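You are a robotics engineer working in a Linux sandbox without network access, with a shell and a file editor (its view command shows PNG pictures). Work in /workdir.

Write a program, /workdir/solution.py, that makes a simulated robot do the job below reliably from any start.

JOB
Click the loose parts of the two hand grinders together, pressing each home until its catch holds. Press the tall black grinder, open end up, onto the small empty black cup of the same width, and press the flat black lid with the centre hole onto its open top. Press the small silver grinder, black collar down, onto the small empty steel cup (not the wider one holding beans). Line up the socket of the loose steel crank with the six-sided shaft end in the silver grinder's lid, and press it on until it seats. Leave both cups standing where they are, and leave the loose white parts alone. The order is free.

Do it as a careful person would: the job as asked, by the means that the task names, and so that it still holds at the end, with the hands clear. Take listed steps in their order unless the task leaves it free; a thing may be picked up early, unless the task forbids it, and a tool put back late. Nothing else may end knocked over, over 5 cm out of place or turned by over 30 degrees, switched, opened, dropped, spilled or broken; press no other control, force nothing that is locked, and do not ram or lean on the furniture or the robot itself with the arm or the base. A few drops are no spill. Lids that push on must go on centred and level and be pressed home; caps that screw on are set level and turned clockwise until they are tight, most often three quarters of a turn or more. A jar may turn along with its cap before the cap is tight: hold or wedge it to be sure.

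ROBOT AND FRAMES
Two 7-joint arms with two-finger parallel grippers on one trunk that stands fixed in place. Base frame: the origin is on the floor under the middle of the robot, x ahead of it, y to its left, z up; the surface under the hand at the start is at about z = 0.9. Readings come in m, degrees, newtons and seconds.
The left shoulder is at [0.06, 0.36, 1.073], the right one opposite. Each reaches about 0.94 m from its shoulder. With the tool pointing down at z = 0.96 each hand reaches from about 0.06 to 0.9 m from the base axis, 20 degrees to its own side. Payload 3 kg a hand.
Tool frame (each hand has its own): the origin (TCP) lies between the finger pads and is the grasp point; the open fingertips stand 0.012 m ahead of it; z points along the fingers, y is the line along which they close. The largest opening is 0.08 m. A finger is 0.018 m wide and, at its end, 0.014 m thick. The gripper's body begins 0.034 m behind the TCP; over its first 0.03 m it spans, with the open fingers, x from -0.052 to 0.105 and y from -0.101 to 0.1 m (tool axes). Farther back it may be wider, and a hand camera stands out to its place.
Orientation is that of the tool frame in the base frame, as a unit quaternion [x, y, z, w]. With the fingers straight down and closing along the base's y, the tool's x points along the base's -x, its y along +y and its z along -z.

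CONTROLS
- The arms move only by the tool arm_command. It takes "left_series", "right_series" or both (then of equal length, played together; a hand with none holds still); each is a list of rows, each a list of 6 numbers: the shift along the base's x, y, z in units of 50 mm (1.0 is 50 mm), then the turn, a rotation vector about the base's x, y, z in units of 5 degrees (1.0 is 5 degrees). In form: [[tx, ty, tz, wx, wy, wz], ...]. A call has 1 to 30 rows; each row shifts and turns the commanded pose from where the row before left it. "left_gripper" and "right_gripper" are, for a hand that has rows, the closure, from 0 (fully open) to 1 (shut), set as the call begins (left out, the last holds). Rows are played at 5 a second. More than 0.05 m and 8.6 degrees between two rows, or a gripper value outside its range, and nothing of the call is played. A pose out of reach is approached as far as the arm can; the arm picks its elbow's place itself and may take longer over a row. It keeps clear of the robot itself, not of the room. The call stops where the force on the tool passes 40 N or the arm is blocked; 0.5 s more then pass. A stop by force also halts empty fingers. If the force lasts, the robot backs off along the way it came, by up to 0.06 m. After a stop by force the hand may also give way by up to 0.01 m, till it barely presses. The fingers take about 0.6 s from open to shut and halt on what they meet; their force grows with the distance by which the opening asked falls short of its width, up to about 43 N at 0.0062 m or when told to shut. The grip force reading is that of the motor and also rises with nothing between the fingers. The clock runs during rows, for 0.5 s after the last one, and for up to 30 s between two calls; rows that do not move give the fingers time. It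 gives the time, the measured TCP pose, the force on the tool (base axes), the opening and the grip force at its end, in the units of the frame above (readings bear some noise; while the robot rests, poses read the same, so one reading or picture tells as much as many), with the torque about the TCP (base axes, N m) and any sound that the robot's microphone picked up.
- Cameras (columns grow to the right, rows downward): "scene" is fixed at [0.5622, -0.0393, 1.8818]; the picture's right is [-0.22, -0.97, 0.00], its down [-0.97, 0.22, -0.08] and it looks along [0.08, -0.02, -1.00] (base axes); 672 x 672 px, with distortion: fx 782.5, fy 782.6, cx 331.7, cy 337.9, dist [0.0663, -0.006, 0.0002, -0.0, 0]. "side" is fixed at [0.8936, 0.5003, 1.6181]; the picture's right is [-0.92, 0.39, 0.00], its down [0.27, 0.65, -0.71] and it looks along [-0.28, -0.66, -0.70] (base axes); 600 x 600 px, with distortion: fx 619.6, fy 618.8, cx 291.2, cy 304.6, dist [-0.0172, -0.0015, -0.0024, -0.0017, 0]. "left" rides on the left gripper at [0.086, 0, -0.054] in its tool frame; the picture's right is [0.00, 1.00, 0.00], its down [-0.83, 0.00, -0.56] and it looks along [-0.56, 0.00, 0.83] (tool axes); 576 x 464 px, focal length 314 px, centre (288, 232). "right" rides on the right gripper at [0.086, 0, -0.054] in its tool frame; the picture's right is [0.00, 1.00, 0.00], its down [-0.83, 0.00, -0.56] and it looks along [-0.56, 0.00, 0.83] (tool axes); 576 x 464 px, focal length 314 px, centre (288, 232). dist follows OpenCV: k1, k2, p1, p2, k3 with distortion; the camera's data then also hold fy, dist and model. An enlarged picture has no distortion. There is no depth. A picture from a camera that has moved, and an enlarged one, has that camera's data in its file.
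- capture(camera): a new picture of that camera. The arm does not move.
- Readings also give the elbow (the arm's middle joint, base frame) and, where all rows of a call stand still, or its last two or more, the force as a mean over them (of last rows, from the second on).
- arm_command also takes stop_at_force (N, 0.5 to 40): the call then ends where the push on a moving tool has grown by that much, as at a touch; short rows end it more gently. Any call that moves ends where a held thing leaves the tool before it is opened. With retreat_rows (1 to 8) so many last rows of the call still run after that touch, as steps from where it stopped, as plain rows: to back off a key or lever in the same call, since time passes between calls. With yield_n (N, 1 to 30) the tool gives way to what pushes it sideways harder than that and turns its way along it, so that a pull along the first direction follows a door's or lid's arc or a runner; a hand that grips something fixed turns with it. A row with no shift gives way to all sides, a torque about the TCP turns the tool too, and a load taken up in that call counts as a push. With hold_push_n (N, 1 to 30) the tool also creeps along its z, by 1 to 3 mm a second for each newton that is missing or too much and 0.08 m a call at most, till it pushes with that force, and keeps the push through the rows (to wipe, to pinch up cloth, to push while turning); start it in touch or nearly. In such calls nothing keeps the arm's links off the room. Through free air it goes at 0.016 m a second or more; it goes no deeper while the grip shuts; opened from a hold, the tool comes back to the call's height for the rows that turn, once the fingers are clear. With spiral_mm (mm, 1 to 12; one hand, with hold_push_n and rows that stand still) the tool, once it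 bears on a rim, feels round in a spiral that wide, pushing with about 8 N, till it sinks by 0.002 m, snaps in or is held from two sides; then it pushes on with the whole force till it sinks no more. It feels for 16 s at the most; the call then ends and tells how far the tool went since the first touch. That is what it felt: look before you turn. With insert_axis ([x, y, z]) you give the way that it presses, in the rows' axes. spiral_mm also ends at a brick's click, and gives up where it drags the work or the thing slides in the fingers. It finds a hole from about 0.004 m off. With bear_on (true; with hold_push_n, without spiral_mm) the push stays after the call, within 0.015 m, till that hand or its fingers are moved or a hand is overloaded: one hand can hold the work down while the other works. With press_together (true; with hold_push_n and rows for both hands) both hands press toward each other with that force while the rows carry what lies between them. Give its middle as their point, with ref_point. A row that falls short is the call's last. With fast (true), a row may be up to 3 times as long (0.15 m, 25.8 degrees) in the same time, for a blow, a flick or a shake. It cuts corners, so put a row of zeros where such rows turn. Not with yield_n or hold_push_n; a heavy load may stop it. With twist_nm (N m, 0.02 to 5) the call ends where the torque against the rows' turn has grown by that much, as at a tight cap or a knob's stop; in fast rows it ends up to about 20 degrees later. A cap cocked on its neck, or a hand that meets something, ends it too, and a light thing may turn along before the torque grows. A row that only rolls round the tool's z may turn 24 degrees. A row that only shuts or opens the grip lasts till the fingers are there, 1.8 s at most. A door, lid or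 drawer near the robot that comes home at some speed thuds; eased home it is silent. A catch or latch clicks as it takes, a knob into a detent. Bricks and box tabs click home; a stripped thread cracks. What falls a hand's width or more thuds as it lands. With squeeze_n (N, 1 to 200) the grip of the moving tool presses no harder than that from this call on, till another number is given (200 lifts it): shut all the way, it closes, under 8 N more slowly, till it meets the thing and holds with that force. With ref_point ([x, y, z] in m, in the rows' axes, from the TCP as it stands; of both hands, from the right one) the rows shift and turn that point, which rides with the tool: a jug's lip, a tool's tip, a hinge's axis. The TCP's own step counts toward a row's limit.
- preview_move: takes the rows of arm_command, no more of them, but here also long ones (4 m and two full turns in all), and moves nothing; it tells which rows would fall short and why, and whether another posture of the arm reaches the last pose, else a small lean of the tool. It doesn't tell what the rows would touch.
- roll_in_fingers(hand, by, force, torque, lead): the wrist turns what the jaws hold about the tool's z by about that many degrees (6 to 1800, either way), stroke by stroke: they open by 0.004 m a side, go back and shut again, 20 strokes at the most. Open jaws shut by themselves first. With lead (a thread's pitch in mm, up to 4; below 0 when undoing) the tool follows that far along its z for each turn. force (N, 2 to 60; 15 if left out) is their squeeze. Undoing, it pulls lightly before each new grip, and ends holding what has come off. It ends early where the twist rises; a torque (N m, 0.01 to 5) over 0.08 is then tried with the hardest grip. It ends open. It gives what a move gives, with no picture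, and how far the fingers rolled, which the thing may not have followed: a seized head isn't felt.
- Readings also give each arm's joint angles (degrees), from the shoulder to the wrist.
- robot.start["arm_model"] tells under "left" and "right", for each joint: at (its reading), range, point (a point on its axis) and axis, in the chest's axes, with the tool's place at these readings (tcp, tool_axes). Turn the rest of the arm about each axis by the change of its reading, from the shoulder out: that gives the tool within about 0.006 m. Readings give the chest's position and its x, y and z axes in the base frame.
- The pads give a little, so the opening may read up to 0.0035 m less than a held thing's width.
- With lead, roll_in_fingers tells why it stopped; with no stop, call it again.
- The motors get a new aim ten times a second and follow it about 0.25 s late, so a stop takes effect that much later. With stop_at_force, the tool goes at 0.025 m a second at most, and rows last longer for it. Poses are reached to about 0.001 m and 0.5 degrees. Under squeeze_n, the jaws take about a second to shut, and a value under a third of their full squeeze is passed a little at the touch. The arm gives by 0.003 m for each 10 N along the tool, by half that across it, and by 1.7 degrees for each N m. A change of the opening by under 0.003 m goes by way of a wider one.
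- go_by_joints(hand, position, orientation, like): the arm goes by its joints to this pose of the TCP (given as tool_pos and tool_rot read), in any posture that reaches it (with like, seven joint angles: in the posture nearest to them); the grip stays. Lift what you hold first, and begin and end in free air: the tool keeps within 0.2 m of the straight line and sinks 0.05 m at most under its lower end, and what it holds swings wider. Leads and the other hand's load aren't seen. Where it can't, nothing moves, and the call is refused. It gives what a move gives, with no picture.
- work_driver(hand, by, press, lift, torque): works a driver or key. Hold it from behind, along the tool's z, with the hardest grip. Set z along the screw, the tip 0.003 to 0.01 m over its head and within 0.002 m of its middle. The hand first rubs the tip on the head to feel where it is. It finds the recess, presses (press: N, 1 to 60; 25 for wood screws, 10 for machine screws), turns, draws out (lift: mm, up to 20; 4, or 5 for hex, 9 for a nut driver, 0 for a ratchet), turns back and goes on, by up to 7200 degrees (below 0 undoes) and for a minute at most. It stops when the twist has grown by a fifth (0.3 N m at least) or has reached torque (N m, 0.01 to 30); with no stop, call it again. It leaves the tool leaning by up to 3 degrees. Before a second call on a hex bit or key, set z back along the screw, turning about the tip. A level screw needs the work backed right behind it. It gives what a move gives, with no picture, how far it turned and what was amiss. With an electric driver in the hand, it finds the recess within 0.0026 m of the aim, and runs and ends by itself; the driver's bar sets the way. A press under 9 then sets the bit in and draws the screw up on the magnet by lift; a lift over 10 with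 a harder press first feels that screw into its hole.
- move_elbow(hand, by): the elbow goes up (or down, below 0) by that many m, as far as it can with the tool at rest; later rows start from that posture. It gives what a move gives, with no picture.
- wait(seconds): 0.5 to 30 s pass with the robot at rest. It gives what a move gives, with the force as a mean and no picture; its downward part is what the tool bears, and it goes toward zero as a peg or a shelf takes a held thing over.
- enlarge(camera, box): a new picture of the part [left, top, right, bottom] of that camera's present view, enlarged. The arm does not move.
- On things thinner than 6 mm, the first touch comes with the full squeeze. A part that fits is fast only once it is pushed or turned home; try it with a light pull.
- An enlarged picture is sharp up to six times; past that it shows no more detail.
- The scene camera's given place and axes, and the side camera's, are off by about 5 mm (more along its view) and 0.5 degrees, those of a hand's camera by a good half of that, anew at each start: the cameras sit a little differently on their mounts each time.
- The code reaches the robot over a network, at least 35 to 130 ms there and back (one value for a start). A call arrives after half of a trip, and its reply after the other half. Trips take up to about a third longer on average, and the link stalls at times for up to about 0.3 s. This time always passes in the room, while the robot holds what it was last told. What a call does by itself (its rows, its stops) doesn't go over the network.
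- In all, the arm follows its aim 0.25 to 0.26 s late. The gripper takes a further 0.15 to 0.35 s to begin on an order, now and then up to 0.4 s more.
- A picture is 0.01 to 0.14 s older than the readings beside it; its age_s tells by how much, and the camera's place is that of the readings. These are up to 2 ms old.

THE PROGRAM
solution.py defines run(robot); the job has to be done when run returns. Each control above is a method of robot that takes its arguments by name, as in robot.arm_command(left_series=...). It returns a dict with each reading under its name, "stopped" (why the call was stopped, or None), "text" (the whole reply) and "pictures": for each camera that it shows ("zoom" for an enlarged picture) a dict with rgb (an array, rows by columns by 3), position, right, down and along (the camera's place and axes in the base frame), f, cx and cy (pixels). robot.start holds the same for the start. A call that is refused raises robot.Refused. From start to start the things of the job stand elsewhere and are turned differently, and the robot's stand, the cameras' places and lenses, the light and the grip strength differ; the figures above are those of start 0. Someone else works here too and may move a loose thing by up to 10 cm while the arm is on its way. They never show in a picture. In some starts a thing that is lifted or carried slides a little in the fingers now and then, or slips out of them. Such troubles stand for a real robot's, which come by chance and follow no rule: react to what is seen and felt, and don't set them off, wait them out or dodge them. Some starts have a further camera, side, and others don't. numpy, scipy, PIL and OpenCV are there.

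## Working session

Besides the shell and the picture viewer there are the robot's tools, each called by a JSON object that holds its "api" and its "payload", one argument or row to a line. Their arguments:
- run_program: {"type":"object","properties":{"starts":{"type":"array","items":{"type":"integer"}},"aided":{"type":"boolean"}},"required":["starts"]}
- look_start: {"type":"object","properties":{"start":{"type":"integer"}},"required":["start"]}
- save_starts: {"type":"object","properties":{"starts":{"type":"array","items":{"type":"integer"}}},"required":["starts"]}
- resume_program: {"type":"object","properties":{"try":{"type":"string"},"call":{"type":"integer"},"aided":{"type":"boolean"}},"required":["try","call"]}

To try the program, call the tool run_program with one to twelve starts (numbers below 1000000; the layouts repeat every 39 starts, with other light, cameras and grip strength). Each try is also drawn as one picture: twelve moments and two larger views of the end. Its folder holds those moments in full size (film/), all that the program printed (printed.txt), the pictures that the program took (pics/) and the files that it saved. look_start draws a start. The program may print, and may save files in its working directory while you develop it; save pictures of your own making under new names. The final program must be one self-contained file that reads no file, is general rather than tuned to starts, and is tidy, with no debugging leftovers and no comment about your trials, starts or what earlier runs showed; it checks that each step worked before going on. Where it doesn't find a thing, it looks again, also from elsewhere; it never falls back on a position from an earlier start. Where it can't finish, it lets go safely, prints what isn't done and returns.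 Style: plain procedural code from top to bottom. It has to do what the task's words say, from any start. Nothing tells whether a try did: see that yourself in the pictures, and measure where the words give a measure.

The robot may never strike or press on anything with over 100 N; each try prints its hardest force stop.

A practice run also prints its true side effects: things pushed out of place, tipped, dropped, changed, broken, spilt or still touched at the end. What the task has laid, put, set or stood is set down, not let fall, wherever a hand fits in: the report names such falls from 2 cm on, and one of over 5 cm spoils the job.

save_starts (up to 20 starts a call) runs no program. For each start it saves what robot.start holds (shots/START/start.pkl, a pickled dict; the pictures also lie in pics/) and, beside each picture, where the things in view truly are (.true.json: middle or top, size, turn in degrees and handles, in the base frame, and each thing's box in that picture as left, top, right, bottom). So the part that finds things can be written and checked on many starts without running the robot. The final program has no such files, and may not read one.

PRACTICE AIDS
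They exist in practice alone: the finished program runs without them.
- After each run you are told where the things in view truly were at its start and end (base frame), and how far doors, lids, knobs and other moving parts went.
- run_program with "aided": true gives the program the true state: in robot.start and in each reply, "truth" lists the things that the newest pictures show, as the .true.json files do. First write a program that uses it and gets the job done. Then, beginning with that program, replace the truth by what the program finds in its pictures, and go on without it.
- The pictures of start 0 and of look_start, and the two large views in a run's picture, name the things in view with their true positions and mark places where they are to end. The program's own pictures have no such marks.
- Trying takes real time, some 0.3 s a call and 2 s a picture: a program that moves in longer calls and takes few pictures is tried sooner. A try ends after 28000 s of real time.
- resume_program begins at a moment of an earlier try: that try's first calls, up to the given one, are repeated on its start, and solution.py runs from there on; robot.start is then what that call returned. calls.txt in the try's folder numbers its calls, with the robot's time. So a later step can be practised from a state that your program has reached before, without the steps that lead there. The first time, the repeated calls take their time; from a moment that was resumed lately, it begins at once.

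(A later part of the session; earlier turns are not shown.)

```bash
cd /workdir && cat src/d_work.py
```

```text
# ---------------------------------------------------------------- choosing a grip

def fingertip(lean, inset):
    """A point on the fingertips' end, in the tool frame, that nears their lowest edge as the tool leans."""
    return np.array([np.clip(lean * 0.0004, inset - FINGER_WIDTH / 2, FINGER_WIDTH / 2 - inset), 0, FINGERTIP])


def grips_of(name):
    """The tool's poses in the part's frame from which the jaws hold it well and leave its joint free."""
    if "grinder" in name:
        return [(-0.018 * UP, attitude(0, lean)) for lean in range(0, 36, 5)]
    target, leans = ([0, 0, -0.0068], range(-45, 16, 5)) if name == "lid" else ([0.002, 0, -0.0055], range(-25, 41, 5))
    return [(target - attitude(0, lean) @ fingertip(lean, 0.002), attitude(0, lean)) for lean in leans]


def lean_of(axes):
    return np.degrees(np.arcsin(-axes[2, 0]))


def tool_for(grip, place, axes):
    """The tool's pose at which a part in this grip has the given pose."""
    return place + axes @ grip[0], axes @ grip[1]


def grip_on(tool, place, axes):
    return (tool[0] - place) @ axes, axes.T @ tool[1]


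def held_pose(hand):
    (place, axes), grip = tool_pose(hand), state["held"][hand]["grip"]
    return place - axes @ grip[1].T @ grip[0], axes @ grip[1].T


def load_of(name, grip):
    """Balls in the tool frame that cover a part in this grip."""
    if name == "crank":
        balls = CRANK_BALLS
    elif name == "lid":
        balls = np.c_[circle(-0.006 * UP, 0.015, 8), np.full(8, 0.009)]
    else:
        balls = np.array([[0, 0, -depth, 0.025] for depth in np.linspace(0.015, HEIGHT[name] - 0.02, 6)])
    return placed(balls, -grip[0] @ grip[1], grip[1].T)


def cheapest(hand, name, grip, place, turns, columns, load=None):
    """Of the ways the part may be turned at a place, the one that suits the arm best: (cost, axes)."""
    best = (np.inf, None)
    for axes in turns:
        low, tool_axes = tool_for(grip, place, axes)
        high = low + 0.045 * UP
        if not in_reach(hand, high, tool_axes) or not in_reach(hand, low, tool_axes):
            continue
        room = min(clearance(hand, spot, tool_axes, columns, WIDTH[name] + 0.02, load) for spot in (low, high))
        twist = abs(tool_angles(hand, low, tool_axes)[0] - bearing(hand, low))
        cost = 3000 * max(0, 0.025 - room) + 0.03 * twist + 300 * max(0, stretch(hand, high, tool_axes) - 0.66)
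        if room > 0.003 and cost < best[0]:
            best = (cost, axes)
    return best


ANY_TURN = [turn("z", heading) for heading in range(0, 360, 12)]


def home_of(name):
    """Where the part's origin is once it is pressed home."""
    return state["things"][SEAT[name]]["place"] + RISE[name] * UP


def best_pick(hand, name, grip):
    thing = state["things"][name]
    return cheapest(hand, name, grip, thing["place"], [thing["axes"]] if name == "crank" else ANY_TURN,
                    obstacles(without=[name]))


def best_put(hand, name, grip):
    shaft = state["things"][SEAT[name]]["axes"]
    turns = [shaft @ turn("z", heading) for heading in range(0, 360, 60)] if name == "crank" else ANY_TURN
    return cheapest(hand, name, grip, home_of(name), turns, obstacles(without=[name, SEAT[name]]),
                    load_of(name, grip))


def best_rest(hand, name, grip, place):
    turns = [axes @ turn("y", CRANK_PITCH) for axes in ANY_TURN] if name == "crank" else ANY_TURN
    return cheapest(hand, name, grip, place, turns, obstacles(without=[name]), load_of(name, grip))


def plan(name, hands=HANDS, aside=None):
    """The hand, grip and turns with which the part is best brought to its seat, or to a place aside."""
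    plans = []
    for hand in hands:
        for grip in grips_of(name):
            cost, pick = best_pick(hand, name, grip)
            if pick is not None:
                put_cost, put = best_put(hand, name, grip) if aside is None else best_rest(hand, name, grip, aside)
                plans.append({"name": name, "hand": hand, "grip": grip, "pick": pick, "put": put, "aside": aside,
                              "cost": cost + put_cost + 0.4 * abs(lean_of(grip[1]))})
    return min((one for one in plans if one["put"] is not None), key=lambda one: one["cost"], default=None)


def cost_after(choice):
    """What the choice and the cheapest way to finish after it cost together."""
    name, things, loose = choice["name"], state["things"], state["loose"]
    place = home_of(name) if choice["aside"] is None else choice["aside"]
    state["things"] = {**things, name: {"place": place, "axes": choice["put"]}}
    state["loose"] = loose - {name} if choice["aside"] is None else loose
    early_crank = 20 * (name == "crank" and bool(state["loose"]))
    cost = choice["cost"] + early_crank + best_choice()[0]
    state["things"], state["loose"] = things, loose
    return cost


def best_choice():
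    """The cost of the cheapest order for the loose parts, and the plan for the first of them."""
    choices = [plan(name) for name in sorted(state["loose"]) if SEAT[name] not in state["loose"]]
    costs = [(cost_after(choice), choice) for choice in choices if choice]
    return min(costs, key=lambda one: one[0], default=(1000 * len(state["loose"]), None))


def free_places(name):
    """Places with room round them for the part to stand, on the table between the things; the best first."""
    ground, columns = np.array(state["ground"]), obstacles(without=[name])
    spots = np.random.default_rng(0).dirichlet(np.full(len(ground), 0.4), 600) @ ground
    room = (np.linalg.norm(spots[:, None] - columns[:, :2], axis=2) - columns[:, 2]).min(1)
    worth = np.minimum(room, 0.12) - 0.1 * np.linalg.norm(spots - home_of(name)[:2], axis=1)
    places = []
    for spot in spots[np.argsort(-worth)]:
        if all(np.linalg.norm(spot - place[:2]) > 0.08 for place in places):
            places.append(np.r_[spot, state["table"] + HEIGHT[name]])
    return places


def next_choice():
    """The plan for the next move: a part to its seat or, where it would be hemmed in, to a free place."""
    costs = [best_choice()]
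    if costs[0][0] > 150:
        choices = [plan(name, aside=place) for name in sorted(state["loose"]) for place in free_places(name)[:2]]
        costs += [(cost_after(choice) + 50, choice) for choice in choices if choice]
    cost, choice = min(costs, key=lambda one: one[0])
    if not choice:
        raise RuntimeError("no loose part can be reached")
    print("PLAN", choice["name"], choice["hand"], round(lean_of(choice["grip"][1])), round(choice["cost"]), round(cost), choice["aside"])  #DBG
    return choice


# ---------------------------------------------------------------- taking a part

def look_again(robot, hand, name):
    """Follow a thing that is a little off its known place, and say if it was; raises if it is gone."""
    thing = state["things"][name]
    if name == "crank":
        view = close_up(robot, hand, placed(CRANK_BALLS[:6], thing["place"], thing["axes"])[:, :3], 0.02)
        outline, spread = lambda eye: part_edges(name, eye), [0.01, 0.01, 0, 0, 0, 6]
    else:
        view = close_up(robot, hand, [thing["place"], thing["place"] - 0.015 * UP], RADIUS + 0.012)
        outline, spread = lambda eye: np.vstack([top_edges(name), wall_edges(RADIUS, -0.012, 0, eye)]), [0.012, 0.012, 0, 0, 0, 0]
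    place, axes, score = fit_outline([view], outline, thing["place"], thing["axes"], spread)
    print("   again", name, view["id"], ((place - thing["place"]) * 1000).round(2), round(angle_between(axes, thing["axes"]), 1), round(score, 2))  #DBG
    if score < 0.2:
        raise RuntimeError(f"the {name} is no longer where it was")
    moved = np.linalg.norm(place - thing["place"]) > 0.0015 or angle_between(axes, thing["axes"]) > 2
    if moved:
        thing["place"], thing["axes"] = place, axes
    if name == "silver grinder" and name not in state["loose"] and (moved or not thing.get("shaft known")):
        measure_shaft([view])
        return True
    return moved


def take(robot, choice):
    """Grip the part as planned and lift it."""
    name, hand, thing = choice["name"], choice["hand"], state["things"][choice["name"]]
    place, axes = tool_for(choice["grip"], thing["place"], choice["pick"])
    travel(robot, hand, place + 0.045 * UP, axes)
    set_jaws(robot, hand, WIDTH[name] + 0.02)
    if look_again(robot, hand, name):
        raise RuntimeError(f"the {name} has moved")
    if move(robot, hand, [(place + 0.003 * UP, axes)], stop_at_force=6):
        raise RuntimeError(f"the fingers met something on their way to the {name}")
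    settle(robot, hand, place, axes, within=0.0005)
    set_jaws(robot, hand, 0)
    if abs(opening_of(hand) - WIDTH[name]) > 0.003:
        set_jaws(robot, hand, WIDTH[name] + 0.02)
        raise RuntimeError(f"the jaws did not close on the {name}")
    place, axes = grip_on(tool_pose(hand), thing["place"], choice["pick"])
    grip = place * [1, 0, 1], attitude(0, lean_of(axes))
    state["held"][hand] = {"name": name, "grip": grip, "balls": load_of(name, grip), "aside": choice["aside"]}
    del state["things"][name]
    shift(robot, hand, 0.03 * UP, step=0.01)
    check_load(hand)
    check_grip(robot, hand)  #DBG


def fetch(robot, choice):
    """Measure a part and its seat, and take the part up."""
    name, hand = choice["name"], choice["hand"]
    park(robot, HANDS[hand == "left"])
    set_jaws(robot, hand, 0.08)
    if hand not in state["calibrated"]:
        calibrate(robot, hand)
    heading = tool_angles(hand, *tool_for(choice["grip"], state["things"][name]["place"], choice["pick"]))[0]
    if choice["aside"] is None:
        views = measure_top(robot, hand, SEAT[name], heading)
        if name == "crank":
            measure_shaft(views)
    if name == "crank":
        measure_crank(robot, hand, heading)
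    else:
        measure_top(robot, hand, name, heading)
    choice = plan(name, [hand], choice["aside"])
    if not choice:
        raise RuntimeError(f"no grip on the {name} is in reach")
    take(robot, choice)


def check_grip(robot, hand):
    """See how the part sits in the fingers; if it has slid, take its new grip and return True."""
    held = state["held"][hand]
    name, (place, axes), tool = held["name"], held_pose(hand), tool_pose(hand)
    view = close_up(robot, hand, placed(held["balls"], *tool)[:6 if name == "crank" else None, :3], 0.03)
    new_place, new_axes, score = fit_outline([view], lambda eye: part_edges(name, eye), place, axes,
                                             [0.008, 0.0005, 0.008, 0.3, 10, 0.3], tool[1])
    slide = new_place - TIP[name] * new_axes[:, 2] - place + TIP[name] * axes[:, 2]
    print("   grip", name, view["id"], "tip", (slide @ axes * 1000).round(2), "turn", Rotation.from_matrix(axes.T @ new_axes).as_rotvec(degrees=True).round(1), round(score, 2), true_grip(hand))  #DBG
    if np.linalg.norm(slide) < 0.003 and angle_between(axes, new_axes) < 3:
        return False
    print("SLID")  #DBG
    held["grip"] = grip_on(tool, new_place, new_axes)
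    held["balls"] = load_of(name, held["grip"])
    return True


# ---------------------------------------------------------------- making a joint

def bring(robot, hand):
    """Carry the part over its seat and check both once more; return how the part is to be turned."""
    held = state["held"][hand]
    name = held["name"]
    for _ in range(4):
        _, axes = best_put(hand, name, held["grip"])
        if axes is None:
            break
        place, tool_axes = tool_for(held["grip"], home_of(name), axes)
        aside = -0.04 * max(0, tool_axes[2, 0]) * tool_axes[:, 0] * [1, 1, 0]
        travel(robot, hand, place + aside + (TIP[name] - RISE[name] + 0.03) * UP, tool_axes)
        if not check_grip(robot, hand) and not look_again(robot, hand, SEAT[name]):
            return axes
    put_down(robot, hand)
    raise RuntimeError(f"the {name} cannot be brought to its seat in this grip")


def height_left(hand):
    """How far the held part still is above its home."""
    return held_pose(hand)[0][2] - home_of(state["held"][hand]["name"])[2]


def feel_in(robot, hand, axes):
    """Lower the part into its seat; where it lands on the rim, lift it and try a little to the side."""
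    held = state["held"][hand]
    name, grip = held["name"], held["grip"]
    way = TIP[name] - RISE[name]
    tip = (-TIP[name] * UP - grip[0]) @ grip[1]
    for aside in [np.zeros(3), *circle([0, 0, 0], 0.0007, 6), *circle([0, 0, 0], 0.0014, 9)]:
        settle(robot, hand, *tool_for(grip, home_of(name) + aside + (way + 0.0025) * UP, axes), point=tip)
        touched = shift(robot, hand, -(way + 0.009) * UP, step=0.0012, stop_at_force=4)
        check_load(hand)
        print("FEEL", name, (aside * 1000).round(1), ((held_pose(hand)[0] - TIP[name] * held_pose(hand)[1][:, 2] + TIP[name] * UP - home_of(name)) * 1000).round(1))  #DBG
        if not touched:
            raise RuntimeError(f"the {name} found no seat under it")
        if height_left(hand) < 0.58 * way:
            return
    put_down(robot, hand)
    raise RuntimeError(f"the {name} did not find its way in")


def press(robot, hand, clicks, forces, way):
    """Press straight down, harder each time, till more than so many clicks have been heard."""
    for force in forces:
        shift(robot, hand, -(way + 0.0006 * force) * UP, step=0.002, stop_at_force=force)
        print("PRESS", force, (tool_pose(hand)[0] * 1000).round(1), state["clicks"] - clicks)  #DBG
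        if state["clicks"] > clicks:
            return True
    return False


def release(robot, hand):
    """Open the jaws, note where the part stays, and rise clear of it."""
    name, (place, axes) = state["held"][hand]["name"], held_pose(hand)
    state["things"][name] = {"place": place, "axes": axes if name == "crank" else np.eye(3)}
    state["held"][hand] = None
    set_jaws(robot, hand, WIDTH[name] + 0.02)
    shift(robot, hand, (0.04 if "grinder" in name else 0.02) * UP)


def put_down(robot, hand):
    """Set the held part down on a free place of the table."""
    held = state["held"][hand]
    name = held["name"]
    for place in [held["aside"]] * (held["aside"] is not None) + free_places(name):
        _, axes = best_rest(hand, name, held["grip"], place)
        if axes is not None:
            break
    else:
        raise RuntimeError(f"there is no free place for the {name}")
    for _ in range(3):
        travel(robot, hand, *tool_for(held["grip"], place + 0.015 * UP, axes))
        if not check_grip(robot, hand):
            break
    shift(robot, hand, -0.025 * UP, step=0.0015, stop_at_force=2.5)
    release(robot, hand)


def press_with_fingertips(robot, hand, name, clicks):
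    """Push a part that is already in its seat the rest of the way, with shut fingers on its middle."""
    axes = state["aim"][hand][1]
    place = state["things"][name]["place"] - axes @ fingertip(lean_of(axes), 0)
    set_jaws(robot, hand, 0)
    settle(robot, hand, place + 0.006 * UP, axes, within=0.0005)
    home = press(robot, hand, clicks, (12, 20, 30), 0.012)
    print("HOME", name, ((tool_pose(hand)[0] + axes @ fingertip(lean_of(axes), 0) - home_of(name)) * 1000).round(1), home)  #DBG
    shift(robot, hand, 0.03 * UP)
    return home


def fit_in(robot, hand):
    """Bring the held part to its seat and press it in till its catch clicks."""
    name = state["held"][hand]["name"]
    axes = bring(robot, hand)
    clicks = state["clicks"]
    feel_in(robot, hand, axes)
    home = press(robot, hand, clicks, (12, 20, 30) if "grinder" in name else (8,), 0.008)
    print("LEFT", name, round(height_left(hand) * 1000, 1), home)  #DBG
    release(robot, hand)
    capture(robot, hand); show(robot, hand, name)  #DBG
    if not home:
        home = press_with_fingertips(robot, hand, name, clicks)
        capture(robot, hand); show(robot, hand, name)  #DBG
    state["things"][name]["place"][2] = home_of(name)[2]
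    state["loose"].remove(name)
    if not home:
        print(f"the {name} did not click")
```

```bash
cd /workdir && cat src/x_aid.py src/dbg.py src/x_t2.py res.py dv.py lg.sh build.sh
```

```text
NAMES={'tall grinder catch cup':'black cup','small grinder catch cup':'steel cup','tall grinder lid':'lid','tall coffee grinder':'black grinder','small grinder lid':'silver grinder'}
def from_truth(truth):
    for t in truth or []:
        n=NAMES.get(t['name'])
        if n and not any(h and h['name']==n for h in state['held'].values()):
            state['things'][n]={'place':np.array([*t['centre'][:2],t['foot_top_z'][1]]),'axes':np.eye(3),'tilt':t['tilt']}
        if t['name']=='small grinder crank handle' and not any(h and h['name']=='crank' for h in state['held'].values()):
            A=turn('ZY',[t['yaw'],t['tilt']])
            state['things']['crank']={'place':np.array(t['centre'])+A@[-0.049,0,0.0035],'axes':A,'tilt':t['tilt']-11}
def init(robot):
    state.update(reply=robot.start,mount={h:np.zeros(6) for h in HANDS},table=0.9,things={},held={h:None for h in HANDS},clicks=0,clutter=np.zeros((0,4)),calibrated=set(),loose=set(SEAT),tables=[])
    state['aim']={h:tool_pose(h) for h in HANDS}
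    state['lens']=robot.start['pictures']
    from_truth(robot.start['truth'])
def survey(robot,first):
    for h in HANDS: park(robot,h)
    for c in ('scene','side'):
        if c in state['lens']: capture(robot,c); from_truth(state['truth'])
    for h in HANDS:
        if state['held'][h]: continue
        set_jaws(robot,h,0.08)
        s=np.sign(SHOULDER[h][1])
        for p,l,hd in (([0.5,0.36*s,1.27],0,-15*s),([0.6,0.1*s,1.24],-12,0))[:2 if first else 1]:
            travel(robot,h,raised(h,p,attitude(hd,l),0),attitude(hd,l)); capture(robot,h); from_truth(state['truth'])
        park(robot,h)
    if first:
        state['ground']=[t['place'][:2] for t in state['things'].values()]
        g=state['things']['black grinder']['place']
        state['clutter']=np.array([[g[0]-0.111,g[1]+0.445,0.055,1.125],[g[0]-0.12,g[1]-0.57,0.056,0.983],[g[0]+0.24,g[1]+0.16,0.03,0.96]])
    print('SURVEY',{n:(t['place'].round(3).tolist(),t.get('tilt')) for n,t in state['things'].items()})
def run(robot):
    init(robot)
    for k in range(6):
        try:
            survey(robot,k==0)
            if any(abs(t.get('tilt',0))>15 for t in state['things'].values()): print('FALLEN'); break
            while state['loose']:
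                if not any(state['held'].values()): fetch(robot,next_choice())
                h='left' if state['held']['left'] else 'right'
                (fit_in if state['held'][h]['aside'] is None else put_down)(robot,h)
            break
        except RuntimeError as e:
            print('ERR',e)
    for h in HANDS: park(robot,h)
    capture(robot,'scene')
    print('END',state['loose'],state['clicks'],' '*3000)
import pickle, os  #DBG
np.set_printoptions(precision=4, suppress=True, linewidth=200)  #DBG
def trace(hand, r, options):  #DBG
    extra = [l[:150] for l in r['text'].split('\n') if not l.startswith(('time_s', 'left_', 'right_', 'chest', 'stopped')) and 'joints allow' not in l]  #DBG
    print(f"{r['time_s']:.1f}", hand[0], *r[hand + '_tool_pos'], tool_angles(hand, *tool_pose(hand)).round(1), 'F', *r[hand + '_contact_force'], 'T', *r[hand + '_torque'], 'g', r[hand + '_finger_gap'], 'e', ((tool_pose(hand)[0] - state['aim'][hand][0]) * 1000).round(1), options or '', (r['stopped'] or '')[:330], extra or '')  #DBG
def keep(view):  #DBG
    state['n'] = state.get('n', 0) + 1  #DBG
    view['id'] = state['n']  #DBG
    d = dict(view, truth=state['truth'], mount={k: v.copy() for k, v in state['mount'].items()}, table=state['table'], time=state['reply']['time_s'], held=pickle.loads(pickle.dumps(state['held'])), things=pickle.loads(pickle.dumps(state['things'])), gap=view['hand'] and opening_of(view['hand']))  #DBG
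    d['rest'] = {k: state[k] for k in ('loose', 'clutter', 'ground', 'tables', 'calibrated') if k in state}  #DBG
    d['rgb'] = cv2.imencode('.png', view['rgb'])[1]  #DBG
    pickle.dump(d, open(f"view_{state['n']:03d}.pkl", 'wb'))  #DBG
TN={'black grinder':'tall coffee grinder','silver grinder':'small coffee grinder','lid':'tall grinder lid','crank':'small grinder crank handle'}  #DBG
def true_grip(hand):  #DBG
    p, A = held_pose(hand)  #DBG
    return [('TRUE', ((np.array(t['centre']) - p) @ A * 1000).round(1), t.get('yaw'), t.get('tilt')) for t in state['truth'] or [] if t['name'] == TN[state['held'][hand]['name']]]  #DBG
def show(robot, hand, name):  #DBG
    for t in state['truth'] or []:  #DBG
        if t['name'] == TN[name]: print('   TRUE', name, state['n'], t['centre'], t.get('yaw'), t.get('tilt'))  #DBG
def run(robot):
    init(robot)
    hand='left' if state['held']['left'] else 'right'
    held=state['held'][hand]; name,grip=held['name'],held['grip']
    axes=held_pose(hand)[1]; axes=turn('z',np.degrees(np.arctan2(axes[1,0],axes[0,0])))
    way=TIP[name]-RISE[name]
    def rel(): return ((held_pose(hand)[0]-TIP[name]*held_pose(hand)[1][:,2]+TIP[name]*UP-home_of(name))*1000).round(1)
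    for off in ([2,0,0],[0,2,0],[-1.5,-1.5,0],[0,-3,0],[-2,2,0]):
        settle(robot,hand,*tool_for(grip,home_of(name)+np.array(off)/1000+(way+0.003)*UP,axes),within=0.0005)
        shift(robot,hand,-(way+0.009)*UP,step=0.0012,stop_at_force=3)
        a=rel(); t=state['reply']['time_s']
        play(robot,hand,[np.zeros(6)]*5,hold_push_n=6,spiral_mm=4,insert_axis=[0,0,-1])
        txt=[l for l in state['reply']['text'].split('\n') if not l.startswith(('time_s','left_','right_','chest'))]
        print('SPIRAL',off,a,'->',rel(),round(state['reply']['time_s']-t,1),state['clicks'],str(txt)[:330])
        if state['clicks']: break
        shift(robot,hand,(way+0.03-height_left(hand))*UP,step=0.01)
        g=held['grip']; check_grip(robot,hand); held['grip']=g
        p=state['things'][SEAT[name]]['place']; look_again(robot,hand,SEAT[name])
    print(' '*3000)
# python3 res.py RUN VIEW [extra.py]: prints the call to resume at, and builds a solution that restores the state of that view
import sys,pickle,re,subprocess
run,vid=sys.argv[1],int(sys.argv[2])
f=f'/workdir/runs/{run}/view_{vid:03d}.pkl'; d=pickle.load(open(f,'rb'))
calls=[l.split() for l in open(f'/workdir/runs/{run}/calls.txt') if l[0].isdigit()]
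c=[x for x in calls if x[3]=='arm_command' and float(x[1])<=d['time']+0.051][-1]
print('resume',run,'call',c)
subprocess.run('sh build.sh',shell=True)
s=open('solution.py').read()+f'''
def init(robot):
    d=pickle.load(open({f!r},'rb'))
    state.update(reply=robot.start,mount=d['mount'],table=d['table'],things=d['things'],held=d['held'],clicks=0,calibrated={{h for h in HANDS if d['mount'][h].any()}},tables=[d['table']],n=100,clutter=np.zeros((0,4)),loose=set(SEAT))
    state['ground']=[t['place'][:2] for t in d['things'].values()]
    state['loose']={{n for n in SEAT if n not in d['things'] or d['things'][n]['place'][2]<0.905+HEIGHT[n]}}
    state.update(d.get('rest',{{}}))
    state['aim']={{h:tool_pose(h) for h in HANDS}}
    state['lens']={{h:robot.capture(camera=h)['pictures'][h] for h in HANDS}}
    state['resumed']=True
'''
if len(sys.argv)>3: s+=open(sys.argv[3]).read()
open('solution.py','w').write(s)
# loads the current sources into this namespace for offline work
import sys, glob, pickle, json, os
for _f in ('a_base','b_see','c_find','d_work'):
    if os.path.exists(f'/workdir/src/{_f}.py'): exec(''.join(l for l in open(f'/workdir/src/{_f}.py') if '#DBG' not in l or (os.environ.get('V') and 'print' in l)))
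np.set_printoptions(precision=4,suppress=True,linewidth=200)
from mont import mont
def rundir(run): return f'/workdir/runs/{run}' if os.path.isdir(f'/workdir/runs/{run}') else glob.glob(f'/workdir/runs/{run}*')[0]
def getv(run,i=None):
    f=run if i is None else f'{rundir(run)}/view_{i:03d}.pkl'
    d=pickle.load(open(f,'rb')); d['rgb']=cv2.imdecode(d['rgb'],1)
    state.update(mount=d['mount'],table=d['table'],things=d['things'],held=d['held'])
    return with_maps(d)
def tru(d,name):
    for t in d['truth'] or []:
        if t['name']==name: return t
def oview(d,O,U,V,ur,vr,s=12,tick=5):
    u=np.arange(ur[0]*s,ur[1]*s)/s/1000; v=np.arange(vr[1]*s,vr[0]*s,-1)/s/1000
    P=np.array(O)+u[None,:,None]*np.array(U)+v[:,None,None]*np.array(V)
    uv=project(d,P).astype(np.float32)
    im=cv2.remap(d['rgb'][:,:,::-1].copy(),uv[...,0],uv[...,1],cv2.INTER_CUBIC)
    for a in range(ur[0],ur[1]):
        if a%tick==0:
            cv2.putText(im,str(a),((a-ur[0])*s-8,12),0,.4,(255,0,0))
            for b in range(vr[0],vr[1]):
                if b%tick==0: cv2.circle(im,((a-ur[0])*s,(vr[1]-b)*s),1,(0,0,255),-1)
    for b in range(vr[0],vr[1]):
        if b%tick==0: cv2.putText(im,str(b),(0,(vr[1]-b)*s+4),0,.4,(255,0,0))
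    return im
def draw(d,pts=(),pix=(),k=1):
    im=cv2.resize(d['rgb'][:,:,::-1].copy(),None,fx=k,fy=k,interpolation=cv2.INTER_CUBIC)
    for q,c in [(project(d,p),(255,0,255)) for p in pts]+[(p,(0,255,0)) for p in pix]:
        for u in np.reshape(q,(-1,2)):
            if np.isfinite(u).all() and np.abs(u).max()<1e4: cv2.circle(im,tuple(((u+.5)*k*16-8).astype(int).tolist()),16,c,-1,cv2.LINE_AA,4)
    cv2.putText(im,str(d.get('id')),(5,25),0,.8,(255,255,0),2)
    return im
# the non-motion lines of a run's print-out
grep -v '^[0-9.]* [lr] ' runs/$1/printed.txt | grep -v '^$' | grep -v '^   rim\|^SURVEY' | sed 's/array//; s/  */ /g; s/ grinder//; s/\[ /[/g' | cut -c1-${2:-150}
cd /workdir/src; cat a_base.py b_see.py d_work.py dbg.py x_aid.py > ../solution.py; python3 -m pyflakes ../solution.py 2>/dev/null; python3 -c "import ast;ast.parse(open('../solution.py').read())"
```

{"api": "resume_program", "payload": {
  "try": "010_start14",
  "call": 118,
  "aided": true
}}

```text
start 14: the program ran to its end; ended at 310 s after 38 calls; force stops 0; side effects: tall grinder lid is still touched; picture: runs/011_start14/film.png
truly, at the start (base frame, m): tall grinder catch cup middle [0.585, -0.051, 0.926], turned -86.0 degrees; tall coffee grinder middle [0.71, -0.04, 0.973], turned 90.0 degrees; small grinder catch cup middle [0.915, -0.173, 0.926], turned 168.0 degrees; small grinder hex drive middle [0.69, -0.3, 0.998], turned 90.0 degrees; small grinder lid middle [0.69, -0.3, 1.0], turned 90.0 degrees; small coffee grinder middle [0.69, -0.3, 0.961], turned 90.0 degrees; small grinder crank handle middle [0.56, -0.181, 0.902], turned 90.0 degrees; small grinder crank knob middle [0.56, -0.13, 0.923], turned to -0.0 degrees (shut 0.0, open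 360.0); tall grinder shaft middle [0.71, -0.04, 0.957], turned to -0.0 degrees (shut 0.0, open 360.0); plunger middle [0.599, 0.405, 1.023], turned 110.0 degrees; tall grinder lid middle [0.67, 0.23, 0.906], turned 90.0 degrees; glass succulent planter middle [0.59, -0.61, 0.942], turned 90.0 degrees; coffee press middle [0.59, 0.43, 0.986], turned 110.0 degrees
truly, at the end (base frame, m): tall grinder catch cup middle [0.587, -0.053, 0.926], turned -89.0 degrees; tall coffee grinder middle [0.587, -0.053, 1.002], turned 100.0 degrees; small grinder catch cup middle [0.915, -0.173, 0.926], turned 168.0 degrees; small grinder hex drive middle [0.69, -0.3, 0.998], turned 90.0 degrees; tall grinder lid middle [0.584, -0.051, 1.086], turned 65.0 degrees; tall grinder shaft middle [0.587, -0.053, 0.987], turned to -0.0 degrees (shut 0.0, open 360.0); small grinder crank knob middle [0.56, -0.13, 0.923], turned to -0.0 degrees (shut 0.0, open 360.0); small grinder crank handle middle [0.56, -0.181, 0.902], turned 90.0 degrees; small grinder lid middle [0.69, -0.3, 1.0], turned 90.0 degrees; small coffee grinder middle [0.69, -0.3, 0.961], turned 90.0 degrees; small grinder ring burr middle [0.843, -0.146, 0.907], turned -12.0 degrees; small grinder cone burr middle [0.843, -0.146, 0.908], turned 110.0 degrees; small grinder click washer middle [0.825, -0.192, 0.902], turned 105.0 degrees; small grinder adjustment nut middle [0.855, -0.212, 0.903], turned 130.0 degrees; steel dosing cup middle [0.95, 0.12, 0.93], turned 90.0 degrees
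truly, parts that move: small grinder crank knob turns from 0 (shut) to 360 (open) degrees: -0 at the start, -0 to -0 on the way, -0 at the end; tall grinder shaft turns from 0 (shut) to 360 (open) degrees: -0 at the start, -0 to -0 on the way, -0 at the end; kitchen scale tare button slides from 0 (shut) to 2 (open) mm: -0 at the start, -0 to -0 on the way, -0 at the end
```

```bash
cd /workdir && sh lg.sh 011_start14 500; grep -n "spiral" runs/011_start14/printed.txt | cut -c1-700
```

```text
SPIRAL [2, 0, 0] [1.9 -0.4 5.5] -> [2.1 -0.7 3.5] 17.2 0 ["left joints allow a turn about the tool's z of: [220.0, -120.0]", 'the left tool went since the first touch: [-0.0007, -0.0004, -0.002]']
 grip lid 101 tip [2.27 0.02 -0.72] turn [0. -6.4 -0. ] 0.69 [('TRUE', ([0.5, -0.1, -6.6]), 66.0, 6)]
SLID
 again black 102 [1.21 -0.61 0. ] 0.0 0.52
SPIRAL [0, 2, 0] [0.8 2.1 5.4] -> [-0.4 2.6 5. ] 17.3 0 ["left joints allow a turn about the tool's z of: [220.0, -120.0]", 'the left tool went since the first touch: [-0.0014, 0.0007, -0.0003]']
 grip lid 103 tip [-0.04 -0.03 -0.18] turn [0. 3.1 0. ] 0.7 [('TRUE', ([-0.1, -0.2, -5.5]), 64.0, 3)]
SLID
 again black 104 [0.76 -0.97 0. ] 0.0 0.57
SPIRAL [-1.5, -1.5, 0] [-1.3 -1.6 5.7] -> [-0.8 -1.5 5.3] 17.2 0 ["left joints allow a turn about the tool's z of: [220.0, -120.0]", 'the left tool went since the first touch: [0.0004, -0.0002, -0.0002]']
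 grip lid 105 tip [-0.09 -0. -0.07] turn [0.1 3.5 0.1] 0.69 [('TRUE', ([0.3, 0.2, -5.9]), 64.0, 3)]
SLID
 again black 106 [0.89 -1.1 0. ] 0.0 0.54
SPIRAL [0, -3, 0] [-0.2 -3. 6.1] -> [-0.6 -3.5 4.5] 17.1 0 ["left joints allow a turn about the tool's z of: [220.0, -120.0]", 'the left tool went since the first touch: [-0.0003, -0.0001, -0.0013]']
 grip lid 107 tip [0.63 0.01 0.17] turn [0.1 0.2 -0.1] 0.68 [('TRUE', ([0. , -0.3, -4.7]), 65.0, 1)]
 again black 108 [2. -1.56 0. ] 0.0 0.57
SPIRAL [-2, 2, 0] [-2.2 2.4 4.6] -> [-1.5 2.6 4.4] 17.1 0 ["left joints allow a turn about the tool's z of: [220.0, -120.0]", 'the left tool went since the first touch: [0.0004, 0.0001, -0.0001]']
 grip lid 109 tip [0.48 -0.04 0.11] turn [-0. 1.3 0.1] 0.68 [('TRUE', ([0.1, -0.3, -5.5]), 65.0, 2)]
 again black 110 [-0.34 -0.08 0. ] 0.0 0.59
 
4:214.6 l 0.5869 -0.052 1.0702 [-35.6   0.1   0. ] F -1.0 0.3 6.5 T -0.01 0.02 0.01 g 0.0454 e [ 0.1 -0.2 -2. ] {'hold_push_n': 6, 'spiral_mm': 4, 'insert_axis': [0, 0, -1]}  ['the left tool went since the first touch: [-0.0007, -0.0004, -0.002]']
12:236.9 l 0.5843 -0.0486 1.0717 [-37.2   0.   -0.4] F -0.4 -0.8 5.0 T 0.04 0.0 -0.02 g 0.0454 e [-1.3  0.5 -0.4] {'hold_push_n': 6, 'spiral_mm': 4, 'insert_axis': [0, 0, -1]}  ['the left tool went since the first touch: [-0.0014, 0.0007, -0.0003]']
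23:262.4 l 0.5839 -0.0529 1.072 [-37.2   0.5   0. ] F -0.1 -1.0 6.3 T -0.12 0.0 -0.06 g 0.0454 e [ 0.5  0.1 -0.4] {'hold_push_n': 6, 'spiral_mm': 4, 'insert_axis': [0, 0, -1]}  ['the left tool went since the first touch: [0.0004, -0.0002, -0.0002]']
33:286.7 l 0.5843 -0.0548 1.0712 [-36.    0.    0.4] F 0.1 0.9 7.4 T -0.07 0.04 0.03 g 0.0454 e [-0.4 -0.4 -1.6] {'hold_push_n': 6, 'spiral_mm': 4, 'insert_axis': [0, 0, -1]}  ['the left tool went since the first touch: [-0.0003, -0.0001, -0.0013]']
40:308.4 l 0.5853 -0.0503 1.0711 [-37.    0.1  -0.1] F 0.1 0.7 4.4 T 0.06 0.02 0.01 g 0.0454 e [ 0.6  0.2 -0.2] {'hold_push_n': 6, 'spiral_mm': 4, 'insert_axis': [0, 0, -1]}  ['the left tool went since the first touch: [0.0004, 0.0001, -0.0001]']
```

```bash
cd /workdir && ls runs; for r in 009_start0 010_start1 010_start2 010_start11 010_start14; do echo == $r; sh lg.sh $r 130 | grep -v "^ top\|^ cal\|^ crank\|^ shaft"; done | cut -c1-120 | head -230
```

```text
002_start0
003_start0
004_start0
005_start1
006_start0
007_start0
008_start0
009_start0
010_start1
010_start11
010_start14
010_start2
011_start14
== 009_start0
ERR the left hand did not reach its place (out of reach)
PLAN black right 25 10.2
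PLAN silver right 5 2.5
PLAN silver right 5 2.4
 again silver 19 [-0.45 0.17 0. ] 0.0 0.6
 grip silver 20 tip [0.16 -0.17 -0.95] turn [-0.2 0.4 -0. ] 0.68 [('TRUE', ([0.3, 0.3, -45.6]), 90.0, 0)]
 grip silver 21 tip [0.21 -0.17 -0.69] turn [-0.1 0.1 -0. ] 0.65 [('TRUE', ([0.2, 0.4, -45.4]), 114.0, 0)]
 again steel cup 22 [-0.32 -0.17 0. ] 0.0 0.37
FEEL silver [0. 0. 0.] [-0.1 0.4 1. ]
LEFT silver 1.0 True
 TRUE silver 23 [0.723, -0.033, 0.99] 114.0 0
PLAN black right 25 51.2
PLAN crank right 10 7.3
PLAN crank right 10 7.1
 again crank 28 [-0.04 0.22 0. ] 0.0 0.67
 grip crank 29 tip [-0.61 0.05 0.71] turn [-0.1 -0.3 -0.5] 0.61 [('TRUE', ([47.9, -0.4, -3.2]), 90.0, 11)]
 grip crank 30 tip [0.14 0.06 0.51] turn [0. -0.1 -0.5] 0.61 [('TRUE', ([47.9, -0.8, -2.6]), 53.0, 0)]
 again silver 31 [-0.56 -0.24 0. ] 0.0 0.6
FEEL crank [0. 0. 0.] [-0.2 0.1 4.4]
PRESS 8 [725.2 -29.8 1049.7] 0
LEFT crank 4.4 False
 TRUE crank 32 [0.754, 0.005, 1.03] 50.0 12
PRESS 12 [724.1 -31.9 1054. ] 1
HOME crank [0.1 -0.1 2.8] True
 TRUE crank 33 [0.758, 0.001, 1.037] 44.0 0
PLAN black right 45 87.8
ERR the black cup is not where it was seen
PLAN black right 45 88.4
PLAN black right 45 87.9
 again black 43 [4.93 -2.08 0. ] 0.0 0.51
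ERR the black has moved
PLAN black right 45 88.4
PLAN black right 45 88.6
 again black 52 [-0.43 0.79 0. ] 0.0 0.52
 grip black 53 tip [-0.04 0.39 0.32] turn [0.2 -0.1 0. ] 0.56 [('TRUE', ([-0.5, 0.5, -49.8]), 90.0, 0)]
 grip black 54 tip [1.66 0.49 -1.66] turn [0.2 -0.8 -0. ] 0.47 [('TRUE', ([0.4, -0.3, -49.2]), -18.0, 1)]
 again black cup 55 [0.98 -0.26 0. ] 0.0 0.08
ERR the black cup is no longer where it was
END {'lid', 'black'} 2 
== 010_start1
PLAN black left 30 13 34 None
 again black 18 [-0.41 0.64 0. ] 0.0 0.79
 grip black 19 tip [0.4 0.11 -0.54] turn [-0. -0.3 0.1] 0.47 [('TRUE', ([-0.5, -0.8, -50. ]), 90.0, 0)]
 grip black 20 tip [0.61 0.18 -0.87] turn [0. -0.3 0. ] 0.4 [('TRUE', ([-0.2, 0. , -50.4]), 126.0, 0)]
 again black cup 21 [-0.72 0.31 0. ] 0.0 0.43
FEEL black [0. 0. 0.] [0.2 -1.2 1.8]
PRESS 12 [669.9 303.5 1035.2] 1
LEFT black 0.6 True
 TRUE black 22 [0.669, 0.303, 1.002] 126.0 0
PLAN lid left -20 17 21 None
 again lid 27 [-0.22 0.44 0. ] 0.0 0.79
 grip lid 28 tip [0.19 0.13 -0.95] turn [-0.1 -1.5 0.2] 0.68 [('TRUE', ([-0.2, -0.4, -7.1]), 90.0, 0)]
 grip lid 29 tip [-1.54 0.22 -1.17] turn [0.1 1.8 0. ] 0.55 [('TRUE', ([-1.4, -0.1, -7.8]), 103.0, 3)]
 again black 30 [-0.49 0.66 0. ] 0.0 0.39
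FEEL lid [0. 0. 0.] [0.1 -1.5 3.9]
FEEL lid [0.7 0. 0. ] [2. -0. 7.5]
FEEL lid [0.4 0.6 0. ] [-0.9 1.1 7.1]
FEEL lid [-0.3 0.6 0. ] [-0.5 0.2 6.8]
FEEL lid [-0.7 0. 0. ] [-0.5 0.6 6.8]
FEEL lid [-0.4 -0.6 0. ] [-0.2 -1.2 6.8]
FEEL lid [0.4 -0.6 0. ] [1.3 -0.5 3.7]
FEEL lid [1.4 0. 0. ] [1.5 0.4 7.1]
FEEL lid [1.1 0.9 0. ] [0.1 0.3 6.4]
FEEL lid [0.2 1.4 0. ] [1. 1.6 7.1]
FEEL lid [-0.7 1.2 0. ] [-1.2 0. 7.2]
FEEL lid [-1.3 0.5 0. ] [-1.4 0.8 6.6]
FEEL lid [-1.3 -0.5 0. ] [-0.8 -0.1 6.6]
FEEL lid [-0.7 -1.2 0. ] [-0.6 -0.5 7. ]
FEEL lid [0.2 -1.4 0. ] [0.7 -1.8 3.7]
FEEL lid [1.1 -0.9 0. ] [0.8 -0.9 7. ]
ERR the left hand did not reach its place (stopped in row 4 (left hand): the force on the tool passed its limit at 40 N 
ERR the lid slipped out of the fingers
FALLEN
END {'silver', 'lid', 'crank'} 1 
== 010_start2
PLAN black left 35 20 81 None
 again black 18 [-2.26 0.16 0. ] 0.0 0.53
ERR the black has moved
PLAN black left 35 20 81 None
 again black 27 [-3.14 0.54 0. ] 0.0 0.55
ERR the black has moved
PLAN black left 35 20 81 None
 again black 36 [-3.02 0.31 0. ] 0.0 0.56
ERR the black has moved
PLAN black left 35 20 81 None
 again black 45 [-1.43 0.28 0. ] 0.0 0.6
 grip black 46 tip [2.37 0.68 -2.78] turn [0.4 -1.3 0.2] 0.46 [('TRUE', ([-0.1, 0.6, -49.9]), 90.0, 0)]
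SLID
 grip black 47 tip [-0.29 0.15 0.13] turn [0.1 0.4 0.1] 0.41 [('TRUE', ([-0.9, 0.5, -47.7]), 102.0, 1)]
 again black cup 48 [-0.61 -0.26 0. ] 0.0 0.43
FEEL black [0. 0. 0.] [0.7 0.7 13.5]
FEEL black [0.7 0. 0. ] [0.6 0.3 13.4]
FEEL black [0.4 0.6 0. ] [0.6 0.8 13.5]
FEEL black [-0.3 0.6 0. ] [-0.6 0.6 13.7]
FEEL black [-0.7 0. 0. ] [-0.4 -0.1 13.6]
FEEL black [-0.4 -0.6 0. ] [-0.5 -0.4 13.5]
FEEL black [0.4 -0.6 0. ] [0.1 -0.9 13.7]
FEEL black [1.4 0. 0. ] [0.2 0. 13.5]
FEEL black [1.1 0.9 0. ] [1. 1.3 13.7]
FEEL black [0.2 1.4 0. ] [-0.8 1.1 13.7]
FEEL black [-0.7 1.2 0. ] [-0.9 1.7 13.9]
FEEL black [-1.3 0.5 0. ] [-1.8 0.5 13.5]
FEEL black [-1.3 -0.5 0. ] [-1. 0.3 13.8]
FEEL black [-0.7 -1.2 0. ] [-2. -1. 13.4]
FEEL black [0.2 -1.4 0. ] [0.8 -1.8 13.9]
FEEL black [1.1 -0.9 0. ] [1.8 -1.2 13.8]
 grip black 49 tip [0.06 -0.12 1.46] turn [-0.1 0.6 -0.2] 0.44 [('TRUE', ([-0.8, 0.2, -47.2]), 90.0, 1)]
ERR the black did not find its way in
FALLEN
END {'black', 'lid', 'silver grinder', 'crank'} 0 
== 010_start11
PLAN crank right 0 2 116 [0.6842 -0.1587 0.9152]
 again crank 16 [-1.06 -9.77 0. ] 0.8 0.43
ERR the crank has moved
PLAN crank right 0 2 116 [0.6842 -0.1587 0.9152]
 again crank 23 [0.18 0.4 0. ] 0.2 0.72
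 grip crank 24 tip [-3.01 0.08 1.71] turn [-0. 4.7 -0.2] 0.51 [('TRUE', ([48.7, -0.8, -3.1]), 90.0, 11)]
SLID
 grip crank 25 tip [2.1 -0.07 3.8 ] turn [-0.1 7.4 0. ] 0.44 [('TRUE', ([50.2, -0.5, -1.6]), 84.0, 7)]
SLID
 grip crank 26 tip [-0.55 0.05 -4.45] turn [-0. -7.6 -0.1] 0.57 [('TRUE', ([46.5, 0.1, 0.6]), 84.0, 1)]
SLID
 grip crank 27 tip [0.32 0.1 -0.15] turn [-0.1 -0.1 -0.1] 0.6 [('TRUE', ([49.6, -0.2, -1.3]), 84.0, 7)]
PLAN black left 35 15 45 None
 again black 39 [0.5 0.15 0. ] 0.0 0.7
 grip black 40 tip [3.35 0.05 -2.48] turn [-0. -1.7 0.1] 0.47 [('TRUE', ([-0.1, -0.1, -50. ]), 90.0, 0)]
SLID
 grip black 41 tip [-0.41 0.06 0.03] turn [-0. 0.6 0. ] 0.4 [('TRUE', ([-1.6, -0.5, -47.4]), 102.0, 2)]
 again black cup 42 [0.37 -0.1 0. ] 0.0 0.56
FEEL black [0. 0. 0.] [-0.2 -0.3 14.3]
FEEL black [0.7 0. 0. ] [1.2 -0.1 14.1]
FEEL black [0.4 0.6 0. ] [0.2 0.4 14.1]
FEEL black [-0.3 0.6 0. ] [0.3 0.8 14.3]
FEEL black [-0.7 0. 0. ] [-1. -0. 14.]
FEEL black [-0.4 -0.6 0. ] [-0.1 -0.8 14.4]
FEEL black [0.4 -0.6 0. ] [0.8 -1.1 14.1]
FEEL black [1.4 0. 0. ] [1.1 0.2 14.1]
FEEL black [1.1 0.9 0. ] [1.4 0.8 14.5]
FEEL black [0.2 1.4 0. ] [-0.4 1.3 14.3]
FEEL black [-0.7 1.2 0. ] [-1.1 1.9 14.5]
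FEEL black [-1.3 0.5 0. ] [-1.3 0.6 14.2]
FEEL black [-1.3 -0.5 0. ] [-1.1 -0.7 14.4]
FEEL black [-0.7 -1.2 0. ] [-0.7 -0.6 14.3]
FEEL black [0.2 -1.4 0. ] [-0. -2. 14.4]
FEEL black [1.1 -0.9 0. ] [1.1 0.2 14.5]
ERR the left hand did not reach its place (stopped in row 4 (left hand): the force on the tool passed its limit at 48 N 
 grip black 46 tip [-7.31 -0.42 7.5 ] turn [-0.2 6.5 0. ] 0.44 [('TRUE', ([-1., -0., -41.]), 85.0, 8)]
SLID
 grip black 47 tip [0.53 -0.14 -0.5 ] turn [-0.2 0. -0. ] 0.43 [('TRUE', ([-1.4, 0.2, -48.4]), 85.0, 1)]
 again black cup 48 [0.36 -0.73 0. ] 0.0 0.52
FEEL black [0. 0. 0.] [-0.1 -0.1 15. ]
FEEL black [0.7 0. 0. ] [0.9 0.4 14.9]
FEEL black [0.4 0.6 0. ] [1.1 0.7 14.8]
FEEL black [-0.3 0.6 0. ] [0. 0.9 14.5]
FEEL black [-0.7 0. 0. ] [-1.4 0.3 14.7]
FEEL black [-0.4 -0.6 0. ] [-0.4 -0.6 14.8]
FEEL black [0.4 -0.6 0. ] [0.1 0. 14.6]
FEEL black [1.4 0. 0. ] [1.9 0.1 15.1]
FEEL black [1.1 0.9 0. ] [0.8 2.2 15. ]
FEEL black [0.2 1.4 0. ] [0.6 1.4 14.8]
FEEL black [-0.7 1.2 0. ] [-0. 1.5 15. ]
FEEL black [-1.3 0.5 0. ] [-0.9 0.1 14.9]
FEEL black [-1.3 -0.5 0. ] [-0.4 -0.9 14.8]
FEEL black [-0.7 -1.2 0. ] [-0.3 -1.6 15. ]
FEEL black [0.2 -1.4 0. ] [-0.2 -1.8 14.9]
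FEEL black [1.1 -0.9 0. ] [1.4 -0.7 14.7]
ERR the left hand did not reach its place (out of reach)
FALLEN
END {'lid', 'crank', 'silver', 'black grinder'} 0 
== 010_start14
PLAN black right 0 1 56 None
 again black 18 [-0.48 -0.11 0. ] 0.0 0.77
 grip black 19 tip [1.02 -0.21 -1.34] turn [-0.2 0. -0. ] 0.76 [('TRUE', ([-0.5, -0.4, -49.7]), 90.0, 0)]
 grip black 20 tip [0.8 -0.22 -1.74] turn [-0.1 0.4 0.1] 0.74 [('TRUE', ([-0.6, 0.1, -50. ]), 102.0, 1)]
 again black cup 21 [0.04 -0.19 0. ] 0.0 0.41
FEEL black [0. 0. 0.] [-0.2 -0.3 15.9]
FEEL black [0.7 0. 0. ] [1. 0.3 16.1]
FEEL black [0.4 0.6 0. ] [0.2 0.5 1.5]
PRESS 12 [584.9 -49.8 1034.1] 1
LEFT black 0.3 True
 TRUE black 22 [0.585, -0.051, 1.002] 102.0 0
PLAN lid left 0 0 55 None
 again lid 34 [-0.17 0.07 0. ] 0.0 0.79
 grip lid 35 tip [0.47 -0.04 -0.64] turn [-0.1 0.2 0. ] 0.66 [('TRUE', ([0. , 0.1, -6.1]), 90.0, 0)]
 grip lid 36 tip [0.86 -0.01 -0.83] turn [0. -0.2 -0. ] 0.69 [('TRUE', ([0.3, 0.4, -6.5]), 66.0, 0)]
 again black 37 [0.29 -0.31 0. ] 0.0 0.59
FEEL lid [0. 0. 0.] [0.1 -0.9 5.6]
FEEL lid [0.7 0. 0. ] [1.4 -0.3 5.5]
FEEL lid [0.4 0.6 0. ] [0.6 -0.4 5.5]
FEEL lid [-0.3 0.6 0. ] [-0.5 0.4 1.6]
PRESS 8 [584.9 -50.7 1068.3] 0
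LEFT lid 1.6 False
 TRUE lid 38 [0.585, -0.051, 1.055] 66.0 0
PRESS 12 [584.8 -50.5 1072.7] 1
HOME lid [0. 0.7 1.4] True
 TRUE lid 39 [0.585, -0.051, 1.054] 66.0 0
PLAN silver right 35 24 55 None
 again silver 44 [-0.2 0.24 0. ] 0.0 0.36
 grip silver 45 tip [0.35 0.62 -0.22] turn [0.4 0.7 -0.1] 0.51 [('TRUE', ([0.1, 0.3, -45.1]), 90.0, 0)]
 grip silver 46 tip [0.59 0.44 -0.05] turn [0.1 0.1 0.2] 0.52 [('TRUE', ([0.2, 0.5, -44.8]), 102.0, 0)]
 again steel cup 47 [-0.41 -0.4 0. ] 0.0 0.49
FEEL silver [0. 0. 0.] [0.9 0.9 15.7]
FEEL silver [0.7 0. 0. ] [1.1 0. 15.8]
FEEL silver [0.4 0.6 0. ] [0.1 1. 15.6]
FEEL silver [-0.3 0.6 0. ] [0.3 1. 15.7]
FEEL silver [-0.7 0. 0. ] [-1.5 0.4 15.7]
FEEL silver [-0.4 -0.6 0. ] [-0.6 0.1 -0.1]
PRESS 12 [914.3 -172.8 1016.8] 1
LEFT silver -0.2 True
 TRUE silver 48 [0.915, -0.173, 0.99] 102.0 0
PLAN crank right 35 32 32 None
 again crank 53 [-0.21 -0.71 0. ] 0.0 0.66
 grip crank 54 tip [-0.18 0.14 -0.44] turn [-0.1 -16.7 0.5] 0.33 [('TRUE', ([48.7, 0.6, -3.6]), 90.0, 11)]
SLID
 grip crank 55 tip [3.72 -0.04 1.91] turn [-0.1 -3.5 0.1] 0.33 [('TRUE', ([51.5, -0.1, -10. ]), 12.0, 19)]
SLID
 grip crank 56 tip [2.62 -0.14 1.8 ] turn [-0.2 -4. -0.2] 0.34 [('TRUE', ([49.1, -0.5, -11.2]), 12.0, 19)]
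SLID
 grip crank 57 tip [4.83 -0.22 -0.69] turn [0.2 -6.4 -0.1] 0.35 [('TRUE', ([47.2, -0.5, -12.5]), 12.0, 18)]
SLID
ERR the crank cannot be brought to its seat in this grip
PLAN crank right 40 90 90 None
ERR the right hand did not reach its place (stopped in row 3 (right hand): the arm was blocked (forearm on something out
PLAN crank right 40 90 90 None
ERR the right hand did not reach its place (stopped in row 3 (right hand): the arm was blocked (forearm on something out
PLAN crank right 40 90 90 None
ERR the right hand did not reach its place (stopped in row 3 (right hand): the arm was blocked (forearm on something out
PLAN crank right 40 89 89 None
ERR the right hand did not reach its place (stopped in row 3 (right hand): the arm was blocked (forearm on something out
```

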